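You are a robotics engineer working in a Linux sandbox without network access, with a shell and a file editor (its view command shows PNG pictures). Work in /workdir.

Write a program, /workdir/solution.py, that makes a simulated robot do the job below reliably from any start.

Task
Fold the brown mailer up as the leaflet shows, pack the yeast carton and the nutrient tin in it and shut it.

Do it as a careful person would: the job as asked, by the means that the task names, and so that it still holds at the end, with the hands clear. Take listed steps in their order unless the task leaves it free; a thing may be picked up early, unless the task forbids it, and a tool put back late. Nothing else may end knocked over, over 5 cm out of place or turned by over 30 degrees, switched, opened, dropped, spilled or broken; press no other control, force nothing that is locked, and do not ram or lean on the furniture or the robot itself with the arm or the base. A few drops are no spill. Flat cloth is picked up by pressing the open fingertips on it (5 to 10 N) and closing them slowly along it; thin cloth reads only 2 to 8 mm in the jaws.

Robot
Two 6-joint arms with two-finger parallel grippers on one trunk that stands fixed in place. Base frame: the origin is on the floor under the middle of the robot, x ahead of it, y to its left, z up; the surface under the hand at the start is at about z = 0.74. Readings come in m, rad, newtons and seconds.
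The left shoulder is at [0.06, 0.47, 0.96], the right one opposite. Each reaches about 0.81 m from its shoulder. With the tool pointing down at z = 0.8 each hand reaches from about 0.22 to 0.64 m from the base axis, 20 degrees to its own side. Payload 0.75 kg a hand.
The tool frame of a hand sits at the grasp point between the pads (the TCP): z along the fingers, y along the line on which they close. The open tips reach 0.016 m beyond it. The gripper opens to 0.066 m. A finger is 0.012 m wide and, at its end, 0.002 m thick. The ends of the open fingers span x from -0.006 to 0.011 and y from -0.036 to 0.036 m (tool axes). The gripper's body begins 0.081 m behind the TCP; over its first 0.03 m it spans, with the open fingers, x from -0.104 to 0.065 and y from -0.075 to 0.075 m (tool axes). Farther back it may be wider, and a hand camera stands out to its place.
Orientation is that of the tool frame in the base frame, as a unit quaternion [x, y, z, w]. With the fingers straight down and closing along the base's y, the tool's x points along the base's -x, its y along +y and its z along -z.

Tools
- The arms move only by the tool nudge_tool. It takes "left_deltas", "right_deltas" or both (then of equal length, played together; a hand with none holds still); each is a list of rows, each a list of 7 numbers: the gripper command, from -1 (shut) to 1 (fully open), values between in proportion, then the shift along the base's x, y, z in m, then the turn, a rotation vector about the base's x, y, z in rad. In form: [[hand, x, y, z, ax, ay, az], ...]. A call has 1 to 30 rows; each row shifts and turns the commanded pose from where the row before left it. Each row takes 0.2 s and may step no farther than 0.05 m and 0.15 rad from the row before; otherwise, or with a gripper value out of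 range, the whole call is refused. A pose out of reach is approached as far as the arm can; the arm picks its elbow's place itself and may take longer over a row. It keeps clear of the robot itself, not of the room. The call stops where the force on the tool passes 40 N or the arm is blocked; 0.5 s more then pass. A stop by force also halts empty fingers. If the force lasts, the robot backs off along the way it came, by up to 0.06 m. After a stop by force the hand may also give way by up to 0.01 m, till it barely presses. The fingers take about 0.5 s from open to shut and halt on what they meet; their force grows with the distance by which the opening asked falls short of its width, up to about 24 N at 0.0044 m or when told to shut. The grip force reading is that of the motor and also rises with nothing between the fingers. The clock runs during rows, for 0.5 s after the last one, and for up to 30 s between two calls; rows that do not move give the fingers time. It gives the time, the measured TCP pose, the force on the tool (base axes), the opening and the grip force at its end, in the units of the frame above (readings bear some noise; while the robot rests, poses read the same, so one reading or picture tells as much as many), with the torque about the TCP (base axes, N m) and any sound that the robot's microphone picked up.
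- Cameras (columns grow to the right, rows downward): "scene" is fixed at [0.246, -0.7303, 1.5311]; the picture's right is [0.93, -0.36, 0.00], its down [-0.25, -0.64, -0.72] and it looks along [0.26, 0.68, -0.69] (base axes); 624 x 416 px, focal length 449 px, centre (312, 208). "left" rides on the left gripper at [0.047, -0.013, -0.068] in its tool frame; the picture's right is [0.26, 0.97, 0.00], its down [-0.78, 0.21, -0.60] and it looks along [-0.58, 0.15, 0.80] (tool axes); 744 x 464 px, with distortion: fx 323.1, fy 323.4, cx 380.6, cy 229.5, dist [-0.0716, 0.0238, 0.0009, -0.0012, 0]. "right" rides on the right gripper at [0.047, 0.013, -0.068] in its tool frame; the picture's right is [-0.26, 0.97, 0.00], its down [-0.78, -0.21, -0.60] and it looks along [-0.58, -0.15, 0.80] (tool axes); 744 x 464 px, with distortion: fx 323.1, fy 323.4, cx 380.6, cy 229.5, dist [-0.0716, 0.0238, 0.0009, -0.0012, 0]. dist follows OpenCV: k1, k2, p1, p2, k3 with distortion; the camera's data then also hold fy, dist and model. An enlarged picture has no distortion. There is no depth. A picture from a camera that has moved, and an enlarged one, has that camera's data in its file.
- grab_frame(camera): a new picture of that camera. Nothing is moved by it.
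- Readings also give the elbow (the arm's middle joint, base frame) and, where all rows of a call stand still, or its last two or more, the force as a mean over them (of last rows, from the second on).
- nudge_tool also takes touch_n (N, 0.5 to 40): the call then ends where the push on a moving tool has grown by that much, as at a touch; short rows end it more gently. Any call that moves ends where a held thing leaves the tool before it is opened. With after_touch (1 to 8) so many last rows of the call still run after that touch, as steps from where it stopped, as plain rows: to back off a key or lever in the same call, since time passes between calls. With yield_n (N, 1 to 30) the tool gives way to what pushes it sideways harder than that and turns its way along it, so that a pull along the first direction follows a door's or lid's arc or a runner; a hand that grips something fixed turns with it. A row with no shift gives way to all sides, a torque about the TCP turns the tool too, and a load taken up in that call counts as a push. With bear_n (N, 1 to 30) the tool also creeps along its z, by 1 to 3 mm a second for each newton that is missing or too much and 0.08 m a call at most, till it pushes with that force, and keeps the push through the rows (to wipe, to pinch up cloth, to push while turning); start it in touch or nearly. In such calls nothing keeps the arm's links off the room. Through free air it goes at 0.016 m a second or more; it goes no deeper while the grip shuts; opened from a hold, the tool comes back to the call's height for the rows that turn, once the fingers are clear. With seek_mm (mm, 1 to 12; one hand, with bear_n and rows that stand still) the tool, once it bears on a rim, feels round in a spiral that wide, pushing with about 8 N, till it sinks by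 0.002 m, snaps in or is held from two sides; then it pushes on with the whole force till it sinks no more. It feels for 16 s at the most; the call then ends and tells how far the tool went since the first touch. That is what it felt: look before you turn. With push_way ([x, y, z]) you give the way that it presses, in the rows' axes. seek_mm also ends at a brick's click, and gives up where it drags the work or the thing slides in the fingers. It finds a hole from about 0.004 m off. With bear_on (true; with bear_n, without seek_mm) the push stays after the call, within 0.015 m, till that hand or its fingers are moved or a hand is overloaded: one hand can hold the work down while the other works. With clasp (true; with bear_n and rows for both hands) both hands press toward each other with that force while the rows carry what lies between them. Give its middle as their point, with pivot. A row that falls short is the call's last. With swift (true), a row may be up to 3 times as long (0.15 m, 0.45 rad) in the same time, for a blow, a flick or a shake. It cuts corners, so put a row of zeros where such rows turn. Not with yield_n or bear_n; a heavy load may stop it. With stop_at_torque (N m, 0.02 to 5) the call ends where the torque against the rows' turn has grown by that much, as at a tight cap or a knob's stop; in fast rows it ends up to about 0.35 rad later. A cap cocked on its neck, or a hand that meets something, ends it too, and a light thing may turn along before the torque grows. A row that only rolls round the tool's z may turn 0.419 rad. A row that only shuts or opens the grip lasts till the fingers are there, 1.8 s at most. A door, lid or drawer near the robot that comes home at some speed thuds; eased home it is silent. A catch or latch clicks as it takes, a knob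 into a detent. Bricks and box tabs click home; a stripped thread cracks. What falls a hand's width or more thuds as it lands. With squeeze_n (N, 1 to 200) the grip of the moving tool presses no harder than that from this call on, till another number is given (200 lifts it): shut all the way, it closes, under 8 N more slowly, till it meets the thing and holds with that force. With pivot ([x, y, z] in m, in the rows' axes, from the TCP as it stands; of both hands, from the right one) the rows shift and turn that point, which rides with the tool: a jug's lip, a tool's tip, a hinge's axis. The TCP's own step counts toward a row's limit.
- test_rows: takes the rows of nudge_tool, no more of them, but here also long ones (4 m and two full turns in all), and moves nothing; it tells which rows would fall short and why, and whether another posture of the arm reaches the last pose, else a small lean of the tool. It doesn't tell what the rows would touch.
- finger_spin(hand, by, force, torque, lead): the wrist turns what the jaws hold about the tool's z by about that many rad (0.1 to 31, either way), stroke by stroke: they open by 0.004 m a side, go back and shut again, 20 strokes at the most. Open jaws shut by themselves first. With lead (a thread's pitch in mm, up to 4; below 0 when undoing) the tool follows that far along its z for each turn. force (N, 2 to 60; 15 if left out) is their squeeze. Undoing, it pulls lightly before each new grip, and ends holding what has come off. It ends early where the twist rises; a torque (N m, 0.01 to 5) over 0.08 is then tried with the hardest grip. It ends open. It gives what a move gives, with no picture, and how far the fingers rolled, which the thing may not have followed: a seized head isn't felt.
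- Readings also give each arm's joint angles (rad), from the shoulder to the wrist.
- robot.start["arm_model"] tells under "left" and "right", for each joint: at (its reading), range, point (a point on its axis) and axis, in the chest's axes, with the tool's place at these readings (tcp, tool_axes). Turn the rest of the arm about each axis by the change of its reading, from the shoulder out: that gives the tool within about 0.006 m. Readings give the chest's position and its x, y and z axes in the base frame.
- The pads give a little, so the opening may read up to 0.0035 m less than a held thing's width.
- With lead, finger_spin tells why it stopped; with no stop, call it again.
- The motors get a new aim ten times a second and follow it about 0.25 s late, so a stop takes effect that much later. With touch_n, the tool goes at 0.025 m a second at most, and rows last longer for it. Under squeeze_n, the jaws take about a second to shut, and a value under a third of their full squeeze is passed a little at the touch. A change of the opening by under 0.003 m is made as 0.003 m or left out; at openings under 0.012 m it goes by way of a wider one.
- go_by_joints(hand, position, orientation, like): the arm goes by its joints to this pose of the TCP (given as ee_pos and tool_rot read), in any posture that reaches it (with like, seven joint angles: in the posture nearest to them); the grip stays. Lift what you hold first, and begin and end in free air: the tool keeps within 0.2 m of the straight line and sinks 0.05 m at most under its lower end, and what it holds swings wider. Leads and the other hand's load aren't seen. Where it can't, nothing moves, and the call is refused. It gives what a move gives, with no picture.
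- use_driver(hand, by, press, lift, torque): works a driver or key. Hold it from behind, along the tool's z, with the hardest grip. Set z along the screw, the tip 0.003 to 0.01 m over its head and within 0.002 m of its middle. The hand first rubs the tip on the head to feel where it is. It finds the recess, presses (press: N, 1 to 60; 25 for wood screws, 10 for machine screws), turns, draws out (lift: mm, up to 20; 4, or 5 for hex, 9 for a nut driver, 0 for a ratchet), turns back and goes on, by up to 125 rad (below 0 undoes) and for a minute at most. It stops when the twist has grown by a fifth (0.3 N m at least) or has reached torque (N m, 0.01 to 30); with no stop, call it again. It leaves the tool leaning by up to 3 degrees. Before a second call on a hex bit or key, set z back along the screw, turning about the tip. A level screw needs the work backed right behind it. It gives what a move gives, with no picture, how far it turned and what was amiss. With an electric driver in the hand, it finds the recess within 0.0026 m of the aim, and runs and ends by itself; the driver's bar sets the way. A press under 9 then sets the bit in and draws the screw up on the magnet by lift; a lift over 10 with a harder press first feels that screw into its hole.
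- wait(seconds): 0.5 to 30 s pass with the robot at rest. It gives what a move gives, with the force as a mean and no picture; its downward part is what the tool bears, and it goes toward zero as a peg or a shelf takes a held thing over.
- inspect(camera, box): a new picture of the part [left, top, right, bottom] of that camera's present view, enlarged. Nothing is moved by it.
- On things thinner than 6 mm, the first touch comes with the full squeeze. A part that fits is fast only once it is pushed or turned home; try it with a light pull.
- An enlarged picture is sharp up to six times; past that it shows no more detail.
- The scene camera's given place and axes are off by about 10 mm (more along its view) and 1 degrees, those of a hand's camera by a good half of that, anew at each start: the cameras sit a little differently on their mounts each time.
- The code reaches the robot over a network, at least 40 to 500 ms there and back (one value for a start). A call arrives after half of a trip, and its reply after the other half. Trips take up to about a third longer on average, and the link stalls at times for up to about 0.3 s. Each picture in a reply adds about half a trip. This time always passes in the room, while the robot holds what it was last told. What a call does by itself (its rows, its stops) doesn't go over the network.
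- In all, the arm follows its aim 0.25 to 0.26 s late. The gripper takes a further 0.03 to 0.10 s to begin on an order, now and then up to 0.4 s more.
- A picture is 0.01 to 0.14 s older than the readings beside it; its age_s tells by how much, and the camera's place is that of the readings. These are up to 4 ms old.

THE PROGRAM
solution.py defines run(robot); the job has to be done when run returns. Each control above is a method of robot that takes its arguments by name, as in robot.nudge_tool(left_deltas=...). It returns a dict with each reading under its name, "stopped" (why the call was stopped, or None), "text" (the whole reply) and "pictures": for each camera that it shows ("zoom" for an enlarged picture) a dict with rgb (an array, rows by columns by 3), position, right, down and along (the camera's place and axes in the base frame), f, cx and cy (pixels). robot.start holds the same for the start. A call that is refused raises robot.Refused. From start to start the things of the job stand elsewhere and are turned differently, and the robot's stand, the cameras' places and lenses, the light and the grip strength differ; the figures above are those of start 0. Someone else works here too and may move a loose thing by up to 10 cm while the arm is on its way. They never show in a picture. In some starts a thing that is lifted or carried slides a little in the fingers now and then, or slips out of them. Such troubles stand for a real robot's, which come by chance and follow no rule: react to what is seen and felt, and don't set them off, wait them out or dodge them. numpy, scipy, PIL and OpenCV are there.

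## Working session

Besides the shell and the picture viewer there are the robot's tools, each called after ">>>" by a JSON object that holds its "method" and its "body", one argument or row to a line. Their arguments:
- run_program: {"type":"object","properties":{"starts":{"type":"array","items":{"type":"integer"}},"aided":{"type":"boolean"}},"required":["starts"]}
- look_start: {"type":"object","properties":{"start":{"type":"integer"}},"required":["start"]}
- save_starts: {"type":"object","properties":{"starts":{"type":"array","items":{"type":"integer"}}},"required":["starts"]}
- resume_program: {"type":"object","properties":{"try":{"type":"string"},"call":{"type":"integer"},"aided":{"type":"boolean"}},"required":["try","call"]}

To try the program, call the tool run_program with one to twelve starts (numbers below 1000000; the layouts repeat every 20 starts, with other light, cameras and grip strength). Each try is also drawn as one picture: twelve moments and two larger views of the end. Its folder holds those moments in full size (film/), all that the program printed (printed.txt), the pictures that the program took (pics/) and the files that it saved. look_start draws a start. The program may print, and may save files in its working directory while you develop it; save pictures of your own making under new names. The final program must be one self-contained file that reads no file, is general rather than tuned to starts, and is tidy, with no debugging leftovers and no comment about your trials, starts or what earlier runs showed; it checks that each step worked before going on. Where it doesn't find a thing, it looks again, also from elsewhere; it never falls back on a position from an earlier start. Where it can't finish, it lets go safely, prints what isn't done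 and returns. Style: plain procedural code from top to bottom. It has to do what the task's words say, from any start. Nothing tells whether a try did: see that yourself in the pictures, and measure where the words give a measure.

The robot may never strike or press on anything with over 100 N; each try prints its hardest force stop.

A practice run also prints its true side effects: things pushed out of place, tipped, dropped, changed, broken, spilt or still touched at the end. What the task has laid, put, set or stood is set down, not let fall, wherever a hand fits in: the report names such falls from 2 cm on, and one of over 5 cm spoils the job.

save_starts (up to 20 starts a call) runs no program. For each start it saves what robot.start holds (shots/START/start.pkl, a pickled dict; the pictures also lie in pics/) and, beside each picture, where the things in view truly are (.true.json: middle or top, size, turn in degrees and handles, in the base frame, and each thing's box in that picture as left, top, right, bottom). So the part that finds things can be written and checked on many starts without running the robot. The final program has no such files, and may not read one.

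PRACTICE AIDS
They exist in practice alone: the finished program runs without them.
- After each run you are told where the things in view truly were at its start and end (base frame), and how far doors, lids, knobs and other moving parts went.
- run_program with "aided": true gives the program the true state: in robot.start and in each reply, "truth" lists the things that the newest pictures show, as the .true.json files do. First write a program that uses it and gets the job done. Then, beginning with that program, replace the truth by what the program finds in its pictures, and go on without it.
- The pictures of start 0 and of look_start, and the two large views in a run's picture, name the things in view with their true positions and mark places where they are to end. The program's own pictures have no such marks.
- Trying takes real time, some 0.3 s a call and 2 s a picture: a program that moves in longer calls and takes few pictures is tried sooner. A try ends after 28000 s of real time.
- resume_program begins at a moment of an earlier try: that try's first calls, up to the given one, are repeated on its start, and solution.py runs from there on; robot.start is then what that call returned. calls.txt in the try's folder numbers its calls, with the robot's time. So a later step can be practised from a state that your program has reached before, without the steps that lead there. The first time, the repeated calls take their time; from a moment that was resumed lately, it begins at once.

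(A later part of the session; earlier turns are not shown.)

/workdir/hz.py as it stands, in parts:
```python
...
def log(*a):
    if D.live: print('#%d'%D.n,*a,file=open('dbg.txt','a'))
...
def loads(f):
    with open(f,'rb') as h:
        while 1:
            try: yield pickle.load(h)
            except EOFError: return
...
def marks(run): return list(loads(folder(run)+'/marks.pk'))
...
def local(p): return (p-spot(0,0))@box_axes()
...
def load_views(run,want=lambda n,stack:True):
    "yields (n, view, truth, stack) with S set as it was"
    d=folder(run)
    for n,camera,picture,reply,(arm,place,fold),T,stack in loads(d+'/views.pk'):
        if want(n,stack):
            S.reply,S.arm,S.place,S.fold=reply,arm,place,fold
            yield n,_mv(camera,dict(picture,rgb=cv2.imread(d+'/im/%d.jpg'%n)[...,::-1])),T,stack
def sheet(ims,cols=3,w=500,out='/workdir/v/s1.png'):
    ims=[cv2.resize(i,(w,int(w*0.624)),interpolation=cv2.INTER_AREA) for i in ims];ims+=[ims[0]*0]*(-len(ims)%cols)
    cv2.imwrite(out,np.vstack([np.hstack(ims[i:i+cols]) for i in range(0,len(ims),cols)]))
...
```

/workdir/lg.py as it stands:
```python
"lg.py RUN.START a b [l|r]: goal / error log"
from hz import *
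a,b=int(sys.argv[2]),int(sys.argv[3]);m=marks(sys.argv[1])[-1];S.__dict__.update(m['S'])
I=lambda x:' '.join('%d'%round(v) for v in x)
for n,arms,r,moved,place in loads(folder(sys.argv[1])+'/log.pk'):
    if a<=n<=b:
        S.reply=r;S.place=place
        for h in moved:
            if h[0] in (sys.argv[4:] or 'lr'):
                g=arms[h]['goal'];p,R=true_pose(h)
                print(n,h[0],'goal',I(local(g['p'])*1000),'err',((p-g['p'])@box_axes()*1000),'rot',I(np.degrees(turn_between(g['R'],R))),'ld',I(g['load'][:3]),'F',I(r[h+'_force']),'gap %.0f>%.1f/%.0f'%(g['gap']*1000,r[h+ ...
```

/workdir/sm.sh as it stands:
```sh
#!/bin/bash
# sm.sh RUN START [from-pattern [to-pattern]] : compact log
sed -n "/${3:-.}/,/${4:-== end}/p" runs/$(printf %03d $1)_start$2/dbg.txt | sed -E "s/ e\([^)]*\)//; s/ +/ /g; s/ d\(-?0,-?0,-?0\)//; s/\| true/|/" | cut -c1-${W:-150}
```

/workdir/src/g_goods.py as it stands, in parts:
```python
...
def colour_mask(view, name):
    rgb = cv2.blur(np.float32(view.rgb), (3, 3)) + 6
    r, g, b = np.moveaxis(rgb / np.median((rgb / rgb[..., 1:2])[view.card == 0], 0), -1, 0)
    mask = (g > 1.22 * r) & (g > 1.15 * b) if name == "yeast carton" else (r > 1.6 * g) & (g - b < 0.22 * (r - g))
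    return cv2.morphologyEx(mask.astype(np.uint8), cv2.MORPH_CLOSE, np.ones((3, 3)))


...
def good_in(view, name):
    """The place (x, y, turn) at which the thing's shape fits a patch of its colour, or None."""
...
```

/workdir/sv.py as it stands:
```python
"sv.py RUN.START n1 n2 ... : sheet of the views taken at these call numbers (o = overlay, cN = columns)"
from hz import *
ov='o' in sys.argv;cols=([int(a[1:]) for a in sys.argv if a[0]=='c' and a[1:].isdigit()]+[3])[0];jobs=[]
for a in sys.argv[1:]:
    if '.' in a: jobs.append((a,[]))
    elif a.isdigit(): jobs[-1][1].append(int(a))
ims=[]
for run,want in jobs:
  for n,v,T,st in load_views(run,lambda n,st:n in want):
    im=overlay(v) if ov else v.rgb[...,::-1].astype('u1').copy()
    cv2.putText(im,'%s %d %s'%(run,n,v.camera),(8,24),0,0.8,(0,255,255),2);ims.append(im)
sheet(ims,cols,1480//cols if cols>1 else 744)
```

```bash
cd /workdir && ./sm.sh 61 39 "== break_back" "== fold_ear right back" | head -60; for s in 30 32 33 34 37 38 40; do echo "-- $s"; ./sm.sh 61 $s "== raise_back" "== fold_ear" | grep -v "==" | cut -c1-90; done
```

```text
#94 == break_back t=143
#103 glance B=0 n148/0.93 d(1,1,-0) | @(333,68,1)
#112 pry:107 l[166 89 87]g41/0 @(333,68,1)
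#115 pry:109 l[197 97 51]g66/0 @(333,68,1)
#120 EXAM B=3 F=1 Lid=-0 n991/1.00 | @(333,67,1)
#120 == break_back t=188
#126 glance B=3 n151/0.94 d(1,-1,-0) | @(333,67,1)
#132 pry:107 l[179 97 69]g59/2 B=17 Lid=13 lw=6 @(332,67,1)
#134 pry:107 l[123 93 129]g31/1 B=47 Lid=20 @(332,67,1)
#137 pry:109 l[178 101 79]g66/0 B=18 Lid=6 lw=1 @(332,67,1)
#142 EXAM B=19 F=1 Lid=4 n960/1.00 | @(332,65,2)
#142 == break_front t=232
#151 EXAM F=1 B=20 Lid=4 n967/1.00 | @(386,125,0)
#158 glance n222/0.99 d(-1,-0,-0) | @(386,125,0)
#167 lever:75 l[-80 71 23]g62/4 F=44 @(386,125,0)
#169 lever:77 l[-81 70 123]g66/0 F=18 @(387,125,0)
#173 EXAM F=18 B=19 Lid=5 n967/1.00 | @(387,125,0)
#173 == raise_front t=292
#183 sweep:135 l[-22 -26 48]g66/0 F=97 @(390,126,0)
#185 sweep:135 l[ 11 -27 30]g66/0 F=144 lfe=-14 rfe=-14 @(390,126,-1)
#188 sweep:139 l[-47 -28 124]g66/0 F=86 lfe=-11 rfe=-11 @(390,126,-1)
#192 EXAM F=86 B=20 Lid=4 n809/0.92 | @(390,126,0)
#192 MISS lfe=0(-11) rfe=0(-11)
#192 == raise_back t=341
#207 sweep:135 l[ 0 105 147]g66/0 Lid=17 @(390,126,0)
#209 sweep:135 l[-96 104 74]g66/0 Lid=21 lw=7 rbe=-3 @(390,126,0)
#212 sweep:139 l[ 68 101 224]g66/0 B=78 Lid=8 lw=2 @(390,126,0)
#216 EXAM B=79 F=86 Lid=7 n701/0.76 | @(390,126,0)
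#216 MISS lfe=0(-11) rfe=0(-11)
#216 == fold_ear left back t=396
#219 glance F=86 n73/0.72 | @(390,126,0)
#229 EXAM F=86 B=78 Lid=7 n718/0.82 | @(336,71,0)
#229 MISS lfe=0(-11) rfe=0(-11)
#236 glance B=76 lbe=1 n128/0.84 d(1,1,0) | @(336,71,0)
#240 push:256 l[21 92 32]g0/23 lbe=90 @(336,71,0)
#242 push:259 l[ 41 157 116]g0/23 lbe=50 @(337,71,0)
#244 glance B=76 lbe=50 n31/1.00 | @(337,71,0)
#249 push:256 l[40 55 30]g0/22 B=64 lbe=141 lw=57 @(337,71,0)
#251 push:259 l[ 9 120 130]g0/23 lbe=82 @(337,71,0)
#255 EXAM lbe=84 F=86 B=71 Lid=13 n523/0.59 | @(336,71,0)
#255 MISS lfe=0(-11) lw=0(57) rfe=0(-11)
#255 == fold_ear right back t=474
-- 30
#192 sweep:135 l[ 10 104 146]g66/1 Lid=8 @(390,127,0)
#194 sweep:135 l[-91 103 81]g66/1 Lid=14 lw=8 rbe=-3 @(390,127,0)
#197 sweep:139 l[ 78 101 219]g66/0 B=78 Lid=1 lw=2 @(390,127,0)
#201 EXAM B=78 F=85 Lid=1 n750/0.82 | @(390,127,0)
-- 32
#233 sweep:135 l[ 6 106 151]g66/0 Lid=8 @(388,130,0)
#235 sweep:135 l[-94 105 83]g66/0 Lid=13 lw=8 rbe=-3 @(388,130,0)
#238 sweep:139 l[ 75 102 225]g66/0 B=78 Lid=1 lw=2 @(388,130,0)
#242 EXAM B=78 F=86 Lid=2 n776/0.87 | @(388,129,0)
#242 MISS lfe=0(-11) rfe=0(-11)
-- 33
#198 sweep:135 l[ 8 106 146]g66/1 Lid=8 @(385,128,0)
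#200 sweep:135 l[-93 104 78]g66/1 Lid=15 lw=8 rbe=-4 @(385,128,0)
#203 sweep:139 l[ 77 101 218]g66/0 B=79 Lid=4 lw=2 rbe=-1 @(385,128,0)
#207 EXAM B=79 F=87 Lid=4 n698/0.79 | @(385,128,0)
#207 MISS lfe=0(-11) rfe=0(-11)
-- 34
#189 sweep:135 l[ 7 105 146]g66/0 Lid=8 @(386,120,-1)
#191 sweep:135 l[-92 104 80]g66/0 Lid=14 lw=8 rbe=-4 @(386,120,-1)
#194 sweep:139 l[ 77 102 219]g66/0 B=79 Lid=1 lw=2 rbe=-1 @(386,120,-1)
#198 EXAM B=78 F=87 Lid=2 n731/0.86 | @(385,119,-1)
#198 MISS lfe=0(-11) rfe=0(-11)
-- 37
#198 sweep:135 l[ 6 107 146]g66/0 Lid=8 @(391,119,-1)
#200 sweep:135 l[-95 107 80]g66/1 Lid=14 lw=8 @(391,119,-1)
#203 sweep:139 l[ 80 100 220]g66/0 B=79 Lid=1 lw=2 @(391,119,-1)
#207 EXAM B=79 F=87 Lid=2 n677/0.79 | @(391,119,-1)
#207 MISS lfe=0(-12) rfe=0(-12)
-- 38
#200 sweep:135 l[-18 105 138]g66/0 Lid=32 @(389,115,-1)
#202 sweep:135 l[-97 102 62]g65/0 Lid=38 lw=10 @(389,115,-1)
#205 sweep:139 l[ 45 103 223]g66/0 B=74 Lid=21 lw=2 @(389,115,-1)
#209 EXAM B=77 F=86 Lid=17 n741/0.75 | @(389,114,-1)
#209 MISS lfe=0(-10) rfe=0(-11)
-- 40
#258 sweep:135 l[ 6 106 148]g66/1 Lid=8 @(384,121,-1)
#260 sweep:135 l[-95 108 82]g66/1 Lid=15 lw=8 rbe=-3 @(384,121,-1)
#263 sweep:139 l[ 77 106 224]g66/0 B=78 Lid=1 lw=2 @(384,121,-1)
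#267 EXAM B=77 F=86 Lid=2 n720/0.79 | @(384,120,-1)
#267 MISS lfe=0(-11) rfe=0(-11)
```

```bash
cd /workdir && for s in 30 32 33 38 40; do echo "-- $s"; ./sm.sh 61 $s "== break_back" "== break_front" | grep -v "==" | sed -E 's/ @.*//' | cut -c1-110; done
```

```text
-- 30
#88 glance B=0 n145/0.91 d(1,-1,-0) |
#97 pry:107 l[165 90 92]g29/0 B=3
#100 pry:109 l[198 97 55]g66/0
#105 EXAM B=3 F=1 Lid=-1 n936/1.00 |
#114 glance B=3 n141/0.90 d(2,-1,-0) |
#123 pry:107 l[179 96 72]g56/3 B=18 Lid=12 lw=6
#125 pry:107 l[115 92 134]g30/1 B=57 Lid=9 lw=10
#128 pry:109 l[181 98 79]g66/0 B=22 Lid=-1 lw=1
#133 EXAM B=23 F=1 Lid=-2 n897/1.00 |
-- 32
#97 glance B=0 n144/0.95 d(1,-1,-0) |
#106 pry:107 l[164 89 93]g35/0 B=3
#109 pry:109 l[196 97 55]g66/0
#114 EXAM B=3 F=1 Lid=-0 n948/1.00 |
#121 glance B=3 n153/0.94 d(1,-0,-0) |
#130 pry:107 l[182 97 69]g55/3 B=17 Lid=12 lw=8
#132 pry:107 l[115 92 133]g31/1 B=57
#135 pry:109 l[179 98 76]g66/0 B=27 Lid=0 lw=1
#140 EXAM B=27 F=1 Lid=0 n898/1.00 |
-- 33
#96 glance B=0 n149/0.92 d(1,-1,0) |
#105 pry:107 l[175 96 93]g54/2 B=22 Lid=15 lw=6
#108 pry:109 l[197 95 50]g66/0 B=5 Lid=-1 lw=1
#113 EXAM B=6 F=1 Lid=-2 n985/1.00 |
#119 glance B=5 n138/0.93 d(2,0,-0) |
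#128 pry:107 l[177 95 74]g54/2 B=21 Lid=11 lw=7
#130 pry:107 l[120 92 130]g30/1 B=54
#133 pry:109 l[179 98 75]g66/0 B=24 Lid=0 lw=1
#138 EXAM B=25 F=1 Lid=-1 n950/1.00 |
-- 38
#83 glance B=0 n145/0.90 d(1,1,-0) |
#89 pry:107 l[174 96 90]g56/3 B=14 Lid=25 lw=6
#92 pry:109 l[197 98 48]g66/0 B=-0 Lid=6 lw=0
#97 EXAM B=1 F=1 Lid=4 n926/1.00 |
#104 glance B=1 n144/0.91 d(1,0,-0) |
#109 pry:107 l[177 96 71]g49/3 B=11 Lid=26 lw=8
#111 pry:107 l[111 90 133]g32/1 B=39 Lid=40
#114 pry:109 l[179 97 81]g66/0 B=12 Lid=15 lw=1
#119 EXAM B=14 F=1 Lid=13 n882/0.99 |
#126 glance B=14 n145/0.85 d(1,1,-0) |
#130 STOP stopped in row 5 (left hand): the held thing left the tool; the commanded pose is now the measured o
#132 pry:107 l[145 92 97]g31/0 B=33 Lid=25 lw=8
#134 pry:107 l[ 93 89 142]g31/1 B=53 Lid=33 lw=5
#137 pry:109 l[168 94 94]g66/0 B=24 Lid=19 lw=1
#139 posts
#146 EXAM B=26 F=1 Lid=17 n849/0.97 |
-- 40
#119 glance B=0 n147/0.91 d(1,-0,0) |
#125 pry:107 l[175 97 92]g54/2 B=22 Lid=14 lw=6
#128 pry:109 l[198 96 52]g66/0 B=5 Lid=-1 lw=0
#133 EXAM B=5 F=1 Lid=-2 n1014/1.00 |
#144 glance B=5 n134/0.91 d(3,3,-0) |
#152 STOP stopped in row 5 (right hand): the force on the tool passed its limit at 40 N (the readings are from
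#152 UNFINISHED a hand was stopped on its way work:47 follow:201 l[195 95 15]g57/0 r[-3 9 4]g65/0
#152 WITHDRAW
#154 UNFINISHED a pose lies out of the arm's reach move:206 follow:188 rows_for:168 inverse:90 l[205 100 77]g6
#159 posts
#166 EXAM B=7 F=1 Lid=-1 n980/1.00 |
#174 glance B=7 n150/0.92 d(2,-0,0) |
#183 pry:107 l[180 94 63]g56/3 B=19 Lid=10 lw=5
#185 pry:107 l[125 90 124]g34/0 B=51 lw=8
#188 pry:109 l[183 97 71]g66/0 B=23 Lid=0 lw=1
#193 EXAM B=23 F=1 Lid=-1 n947/0.99 |
```

```bash
cd /workdir && ./sm.sh 61 32 "== raise_front" "== raise_back" | sed -E 's/ @.*//' | cut -c1-100; ./sm.sh 61 32 "== lower_lid" | cut -c1-100; python3 lg.py 61.32 730 737 l | cut -c1-100;  ./sm.sh 61 34 "== lower_lid" | cut -c1-100; python3 lg.py 61.34 732 738 l | cut -c1-100; cat > t16.py <<'E'
"largest force reading per step and hand"
from hz import *
W={}
for run in sys.argv[1:]:
  for d in glob.glob('/workdir/runs/%03d_*'%int(run)):
    ms=[(m['n'],m['label']) for m in loads(d+'/marks.pk')]
    for n,arms,r,moved,place in loads(d+'/log.pk'):
        lab=[l for k,l in ms if k<n][-1:] or ['']
        for h in HANDS:
            k=(lab[0],h[0]);W.setdefault(k,{});W[k][d]=max(W[k].get(d,0),np.linalg.norm(r[h+'_force']))
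for k,v in W.items():
    if max(v.values())>29: print(*k,sorted(round(x) for x in v.values()))
E
python3 t16.py 61; python3 sv.py 61.33 737 755 c2
```

```text
#168 == raise_front t=306
#177 sweep:135 l[-19 -23 47]g66/0
#179 sweep:135 l[ 15 -21 19]g66/0
#182 sweep:139 l[-47 -25 122]g66/0
#186 EXAM F=54 B=24 Lid=-0 n713/0.76 |
#186 MISS F=54(18)
#186 == raise_front t=356
#195 sweep:135 l[-18 -23 46]g66/0
#197 sweep:135 l[ 14 -21 18]g66/0
#200 sweep:139 l[-48 -24 122]g66/0
#204 EXAM F=18 B=24 Lid=0 n901/1.00 |
#204 == raise_front t=407
#213 sweep:135 l[-23 -25 45]g66/0 F=95
#215 sweep:135 l[ 11 -26 29]g66/1 F=144 lfe=-14 rfe=-14
#218 sweep:139 l[-46 -25 122]g66/0 F=86 lfe=-11 rfe=-11
#222 EXAM F=86 B=24 Lid=-0 n767/0.92 |
#222 MISS lfe=0(-11) rfe=0(-11)
#222 == raise_back t=457
#713 == lower_lid t=1472
#726 shut_lid:75 l[-10 20 124]g47/1 Lid=35 Tk=115 @(355,94,3)
#728 shut_lid:75 l[-18 20 108]g46/2 Lid=46 Tk=119 @(355,94,3)
#730 shut_lid:75 l[-23 19 97]g46/2 Lid=55 @(355,94,3)
#732 shut_lid:75 l[-25 19 84]g50/2 Lid=63 @(355,94,2)
#735 shut_lid:77 l[-50 21 58]g65/1 Lid=88 Tk=92 rw=101 @(354,94,3)
#737 STOP stopped in row 10 (right hand): the held thing left the tool; the commanded pose is now th
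#738 posts
#743 EXAM Lid=88 F=89 B=88 n365/0.57 | rw=91 @(349,79,3)
#743 MISS lw=82(92)
#743 == end t=1532
731 l goal -27 20 80 err [ 2.3 -1.2  4.1] rot -1 0 0 ld 2 0 -2 F -1 -2 9 gap 49>50.5/2
733 l goal -27 21 78 err [ 2.2 -1.9  4.6] rot -1 0 0 ld 2 0 -2 F 0 -4 10 gap 51>50.5/2
734 l goal -51 20 59 err [ 0.7  0.7 -0.7] rot 0 0 0 ld 0 0 -6 F 0 0 12 gap 66>65.1/1
736 l goal -65 20 127 err [-0.7  1.  -2.1] rot 0 0 0 ld 0 0 0 F 1 1 -8 gap 66>64.5/0
#714 == lower_lid t=1593
#730 shut_lid:75 l[ -7 19 117]g46/3 B=91 Lid=37 Tk=122 @(355,76,1)
#732 shut_lid:75 l[-17 19 104]g46/3 Lid=49 @(355,76,1)
#734 shut_lid:75 l[-23 19 93]g46/2 Lid=58 Tk=118 @(355,76,1)
#736 shut_lid:75 l[-25 20 85]g50/2 Lid=62 Tk=116 @(355,76,1)
#739 shut_lid:77 l[-47 19 53]g64/0 Lid=92 Tk=88 @(355,76,1)
#744 EXAM Lid=87 F=89 B=88 n347/0.57 | @(354,73,1)
#744 MISS lt=73(90)
#744 == end t=1656
733 l goal -27 21 100 err [ 4.  -1.7 -7.5] rot 1 0 0 ld 2 0 -2 F 1 -3 8 gap 46>45.9/2
735 l goal -29 22 91 err [ 4.2 -1.9 -6. ] rot 1 0 0 ld 2 0 -2 F 1 -3 9 gap 49>50.2/2
737 l goal -29 22 88 err [ 4.2 -2.3 -5.8] rot 1 0 0 ld 2 0 -2 F 0 -2 8 gap 51>50.5/3
738 l goal -51 20 59 err [ 3.4 -1.3 -5.5] rot 1 0 0 ld 0 0 -6 F 2 0 17 gap 66>64.0/0
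clear_away nutrient tin r [20, 25, 25, 26, 28, 29, 30, 31]
break_back l [25, 26, 29, 30, 30, 31, 32, 35]
break_back r [29, 33, 34, 34, 34, 35, 35, 36]
break_front l [31, 32, 33, 33, 34, 34, 35, 36]
break_front r [27, 27, 27, 28, 30, 30, 31, 32]
raise_front l [26, 27, 28, 29, 29, 29, 29, 30]
raise_front r [27, 27, 28, 29, 29, 30, 30, 31]
raise_back l [27, 27, 28, 29, 30, 30, 31, 31]
raise_back r [25, 26, 26, 27, 27, 29, 30, 32]
fold_ear left back r [29, 30, 30, 31, 32, 32, 32, 37]
fold_ear right back l [26, 32, 32, 33, 33, 34, 35, 35]
fold_ear right front l [26, 30, 30, 30, 30, 30, 32, 32]
fold_ear left front r [27, 28, 28, 28, 28, 28, 29, 31]
seat left l [27, 27, 29, 29, 29, 30, 31, 33]
lift_side right r [16, 18, 21, 21, 21, 22, 23, 34]
seat right r [18, 24, 30, 32, 33, 36, 39]
pack nutrient tin r [25, 26, 28, 30, 31]
square_wing right l [24, 32, 33, 34, 35]
square_wing right r [27, 28, 28, 29, 32]
square_wing left r [15, 25, 27, 30]
square_tuck l [13, 29, 29, 30]
square_tuck r [17, 26, 27, 34]
```

View /workdir/v/s1.png

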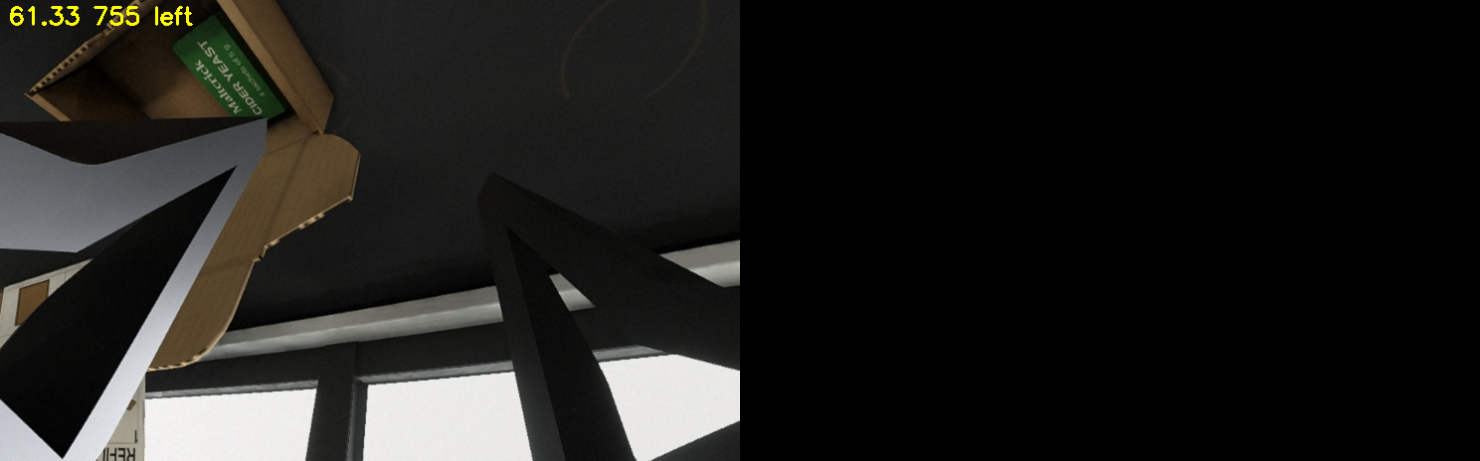

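```bash
cd /workdir && python3 - <<'E'
from hz import *
ims=[]
for run in ('61.33','61.32','61.40'):
  for n,v,T,st in load_views(run,lambda n,st:'look_at' in st and 'pack' in st):
    u=local(v.origin)
    if abs(u[1])<0.07 and len(ims)<6 and n not in(739,744,747):
        name='yeast carton' if v.camera=='left' else 'nutrient tin'
        im=v.rgb[...,::-1].copy();m=colour_mask(v,name);im[v.hidden>0,0]=110
        cv2.drawContours(im,cv2.findContours(m,cv2.RETR_LIST,1)[0],-1,(0,255,255),1);ims.append(im);print(run,n,good_in(v,name))
sheet(ims,3,490)
E
```

```text
61.33 736 None
61.33 750 None
61.33 791 [0.4 0.1 1.9]
61.32 586 [0.4 0.1 0.1]
61.32 617 [0.4 0.1 0.9]
61.40 627 [ 0.4  0.1 -0. ]
```

View /workdir/v/s1.png

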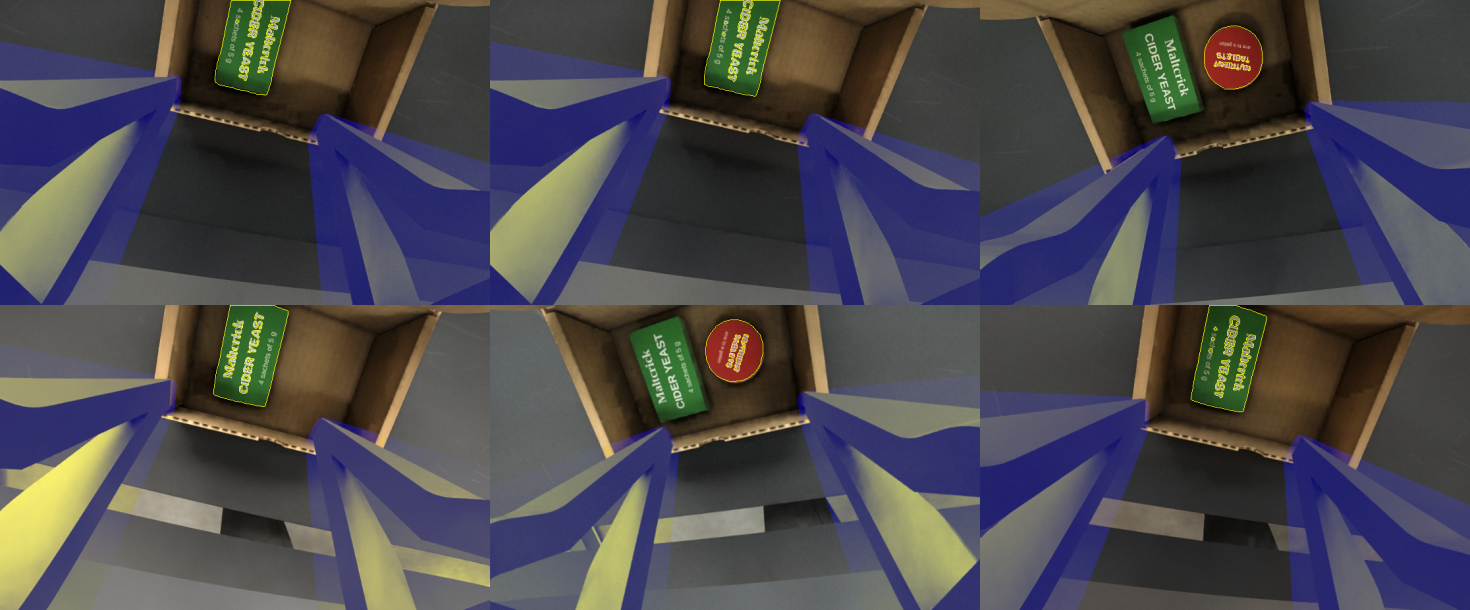

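```bash
cd /workdir && python3 lg.py 61.32 169 177 l | cut -c1-100; python3 lg.py 61.32 205 213 l | cut -c1-100;  python3 lg.py 61.39 174 183 l | cut -c1-100; grep -E "^#(168|186|204|222) EXAM|^#1[56][0-9] +glance" runs/061_start32/dbg.txt | cut -c1-100; echo; ./sm.sh 61 34 "== lift_side left" "== lock_side" | sed -E 's/ @.*//' | cut -c1-100;  for s in 30 32 33 37 38 39 40; do grep -E "pry_side:30[05]|glance [lr]t" runs/061_start$s/dbg.txt | head -6 | sed -E 's/ @.*//; s/ e\(.*\|//; s/ +/ /g; s/pry_side:...//' | tr '\n' ';'; echo; done
```

```text
173 l goal -60 -25 54 err [-0.3  0.1 -0.2] rot 0 0 0 ld 0 0 0 F 2 -3 5 gap 66>66.0/0
174 l goal -60 -25 54 err [-0.2  0.1 -0.3] rot 0 0 0 ld 0 0 0 F 2 -3 6 gap 66>66.0/0
175 l goal -53 -26 46 err [-0.4  1.7 -1. ] rot 0 0 0 ld 0 0 0 F -10 11 2 gap 66>66.0/0
176 l goal -22 -25 47 err [ 3.4  1.6 -0.3] rot 0 0 0 ld 2 0 0 F -8 9 5 gap 66>66.0/0
209 l goal -95 -25 19 err [-0.8  1.1 -1. ] rot 0 0 0 ld 0 0 0 F 0 -3 5 gap 66>66.0/0
210 l goal -95 -25 19 err [-0.8  1.1 -1. ] rot 0 0 0 ld 0 0 0 F 1 -2 6 gap 66>66.0/0
211 l goal -87 -25 11 err [ 0.4  1.4 -1.4] rot 0 0 0 ld 0 0 0 F -7 11 4 gap 66>66.0/0
212 l goal -22 -25 47 err [-0.7  0.1 -1.5] rot 0 0 -1 ld 2 0 0 F -8 5 4 gap 66>66.0/0
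178 l goal -95 -25 19 err [ 0.7  1.  -1.6] rot 0 0 0 ld 0 0 0 F -3 4 4 gap 66>65.9/0
179 l goal -95 -25 19 err [ 0.7  1.1 -1.8] rot 0 0 0 ld 0 0 0 F -2 4 4 gap 66>65.9/0
180 l goal -95 -25 19 err [-1.1 -1.   0.3] rot 0 0 1 ld 0 0 0 F -1 3 -6 gap 66>65.9/0
181 l goal -87 -25 11 err [-0.2  1.6 -0. ] rot 0 0 0 ld 0 0 0 F -6 10 3 gap 66>65.9/0
182 l goal -22 -25 47 err [-0.1 -1.   1.2] rot 0 0 0 ld 2 0 0 F -12 10 6 gap 66>65.9/0
#155  glance  n218/0.98 e(0,-8,-1) d(-1,-0,0) |  @(384,133,2)
#168 EXAM F=69 B=24 Lid=-0 n684/0.73 e(1,-8,-1) | true  @(385,132,2)
#186 EXAM F=54 B=24 Lid=-0 n713/0.76 e(1,-9,-1) | true  @(385,132,2)
#204 EXAM F=18 B=24 Lid=0 n901/1.00 e(1,-8,-1) | true  @(384,131,2)
#222 EXAM F=86 B=24 Lid=-0 n767/0.92 e(1,-8,-1) | true  @(389,130,0)

#322 == lift_side left t=742
#324 glance F=85 n80/0.95 d(0,1,-0) |
#330 glance n109/1.00 d(0,2,0) |
#335 pry_side:298 l[-34 182 46]g35/0
#337 pry_side:298 l[-33 164 78]g35/0
#342 glance lt=-4 n96/0.87 |
#342 UNFINISHED the side fell back flat lift_side:87 raise_side:312 l[-33 205 64]g66/0 r[-63 -41 36]
#342 WITHDRAW
#353 EXAM lo=1 lt=-1 F=87 B=70 Lid=-1 n707/0.92 |
#353 == lift_side left t=816
#356 glance F=88 n76/0.94 |
#362 glance n106/0.99 | F=90
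#367 pry_side:298 l[-32 187 46]g49/3 lo=4 lt=17 li=15
#369 pry_side:298 l[-32 164 79]g34/1 lo=26 li=11
#374 glance lt=20 n73/0.65 d(0,2,-0) | lo=10 lt=6 li=1
#378 raise_side:322 l[-33 161 47]g16/0 lo=29 lt=16 li=8
#381 raise_side:326 l[-35 109 100]g2/26 lo=74 lt=4 li=2 ro=5
#383 raise_side:328 l[-35 148 81]g2/25 lbe=83 lo=41 lt=11 li=13
#390 EXAM lo=35 lt=11 F=87 B=70 Lid=-0 n730/0.91 | lo=37 li=9 ro=1
#390 == lock_side left t=904
#348 glance lt=16 n93/0.73 lo=10 lt=2 li=1;#442 glance rt=-2 n103/0.96 ;#494 glance rt=-3 n107/0.97 ;#538 glance rt=-3 n104/0.96 ;#589 glance rt=-3 n104/0.95 ;#632 glance rt=-3 n107/0.97 ;
#385 glance lt=7 n75/0.77 ;#482 glance rt=15 n94/1.00 ro=4 rt=11 ri=2;
#355 glance lt=18 n65/0.64 lo=12 lt=0 li=1;#446 glance rt=-5 n98/0.89 ;#489 glance rt=-5 n91/0.83 ;#542 glance rt=-5 n89/0.80 ;#586 glance rt=6 n91/0.82 ;
#367 glance lt=17 n67/0.63 lo=12 lt=0 li=1;#466 glance rt=18 n72/0.70 ro=7 rt=7 ri=2;
#365 glance lt=18 n80/0.75 lo=9 lt=6 li=1;#456 glance rt=17 n77/0.79 ro=6 rt=8 ri=3;
#371 glance lt=21 n76/0.68 lo=-0 lt=20 li=7;#457 glance rt=17 n103/0.95 ro=3 rt=11 ri=5;
#432 glance lt=15 n81/0.75 lo=7 lt=6 li=0;#525 glance rt=16 n99/0.98 ro=3 rt=12 ri=3;
```

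```bash
cd /workdir && cat t10.py; python3 - <<'E'
from hz import *
ims=[]
for run,ns in (('61.32',(167,168)),):
  for n,v,T,st in load_views(run,lambda n,st:n in ns):
        im=v.rgb[...,::-1].copy()
        cv2.drawContours(im,cv2.findContours(v.card,cv2.RETR_LIST,1)[0],-1,(0,255,255),1);ims.append(im)
sheet(ims,2,600)
E
grep -h MISS runs/061_*/dbg.txt | tr ' ' '\n' | grep = | grep -v "fe=0" | sort | uniq -c | tr '\n' ' '
```

```text
"t10.py RUN.START n [names..]: redo the examine that ended at call n, draw result"
from hz import *
inv={v:k for k,v in SH.items()};ims=[]
run=sys.argv[1];names=[inv[a] for a in sys.argv[2:] if a in inv]
for N in [int(a) for a in sys.argv[2:] if a.isdigit()]:
    vs=[]
    for n,v,T,st in load_views(run,lambda n,st:n in(N-1,N)): vs.append(v)
    free = ["front", "back", "lid"] if S.fold["left inner"] < 80 else ["lid"]
    place=search_place(vs,S.place,S.fold);fold=search_folds(vs,place,S.fold,names)
    fit=fit_mailer(vs,place,fold,dict.fromkeys(names+free,3),(0.006,0.0007,0.003),(12,8,5,3,3))
    print(N,mm(fit.place),fit.count,round(fit.share,2),{SH[k]:(round(fit.fold[k]),round(tfold(T)[k]) if T else 0) for k in fit.fold if k in names+free or T and abs(fit.fold[k]-tfold(T)[k])>3})
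    ims+=[overlay(v,fit.place,fit.fold) for v in vs]
sheet(ims,2,744)
      1 F=54(18)      11 lt=73(90)       7 lw=0(57)       1 lw=0(88)       4 lw=0(96)       1 lw=68(57)       4 lw=82(92)       8 lw=96(61)       3 rbe=75(85)       7 rbe=75(86)       1 rbe=75(87)       1 rbe=75(88)       1 rbe=75(96)       2 rfe=85(38)       1 rfe=85(40)       1 rfe=85(48)       1 rfe=85(96)       2 ri=64(35)       1 ri=64(43)       1 ri=64(48)       1 ri=64(8)       1 ro=24(12)       2 rt=10(33)       1 rt=49(72)       1 rt=5(60)       2 rt=50(80)       1 rt=60(76)       1 rt=89(109) 
```

View /workdir/v/s1.png

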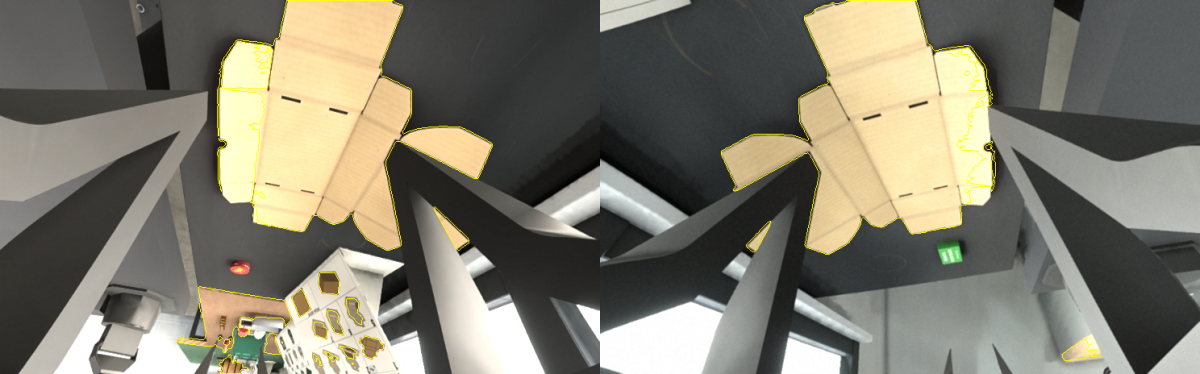

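```bash
cd /workdir && python3 t10.py 61.34 744 Lid && python3 - <<'E'
import cv2,numpy as np
a=cv2.imread('v/s1.png');cv2.imwrite('v/s1.png',cv2.resize(np.hstack([a[20:250,210:510],a[20:250,744+240:744+540]]),None,fx=2.2,fy=2.2,interpolation=cv2.INTER_CUBIC))
E
```

```text
744 (356,76,2) 339 0.55 {'Lid': (87, 91), 'lw': (83, 93), 'lt': (73, 90), 'rw': (87, 92)}
```

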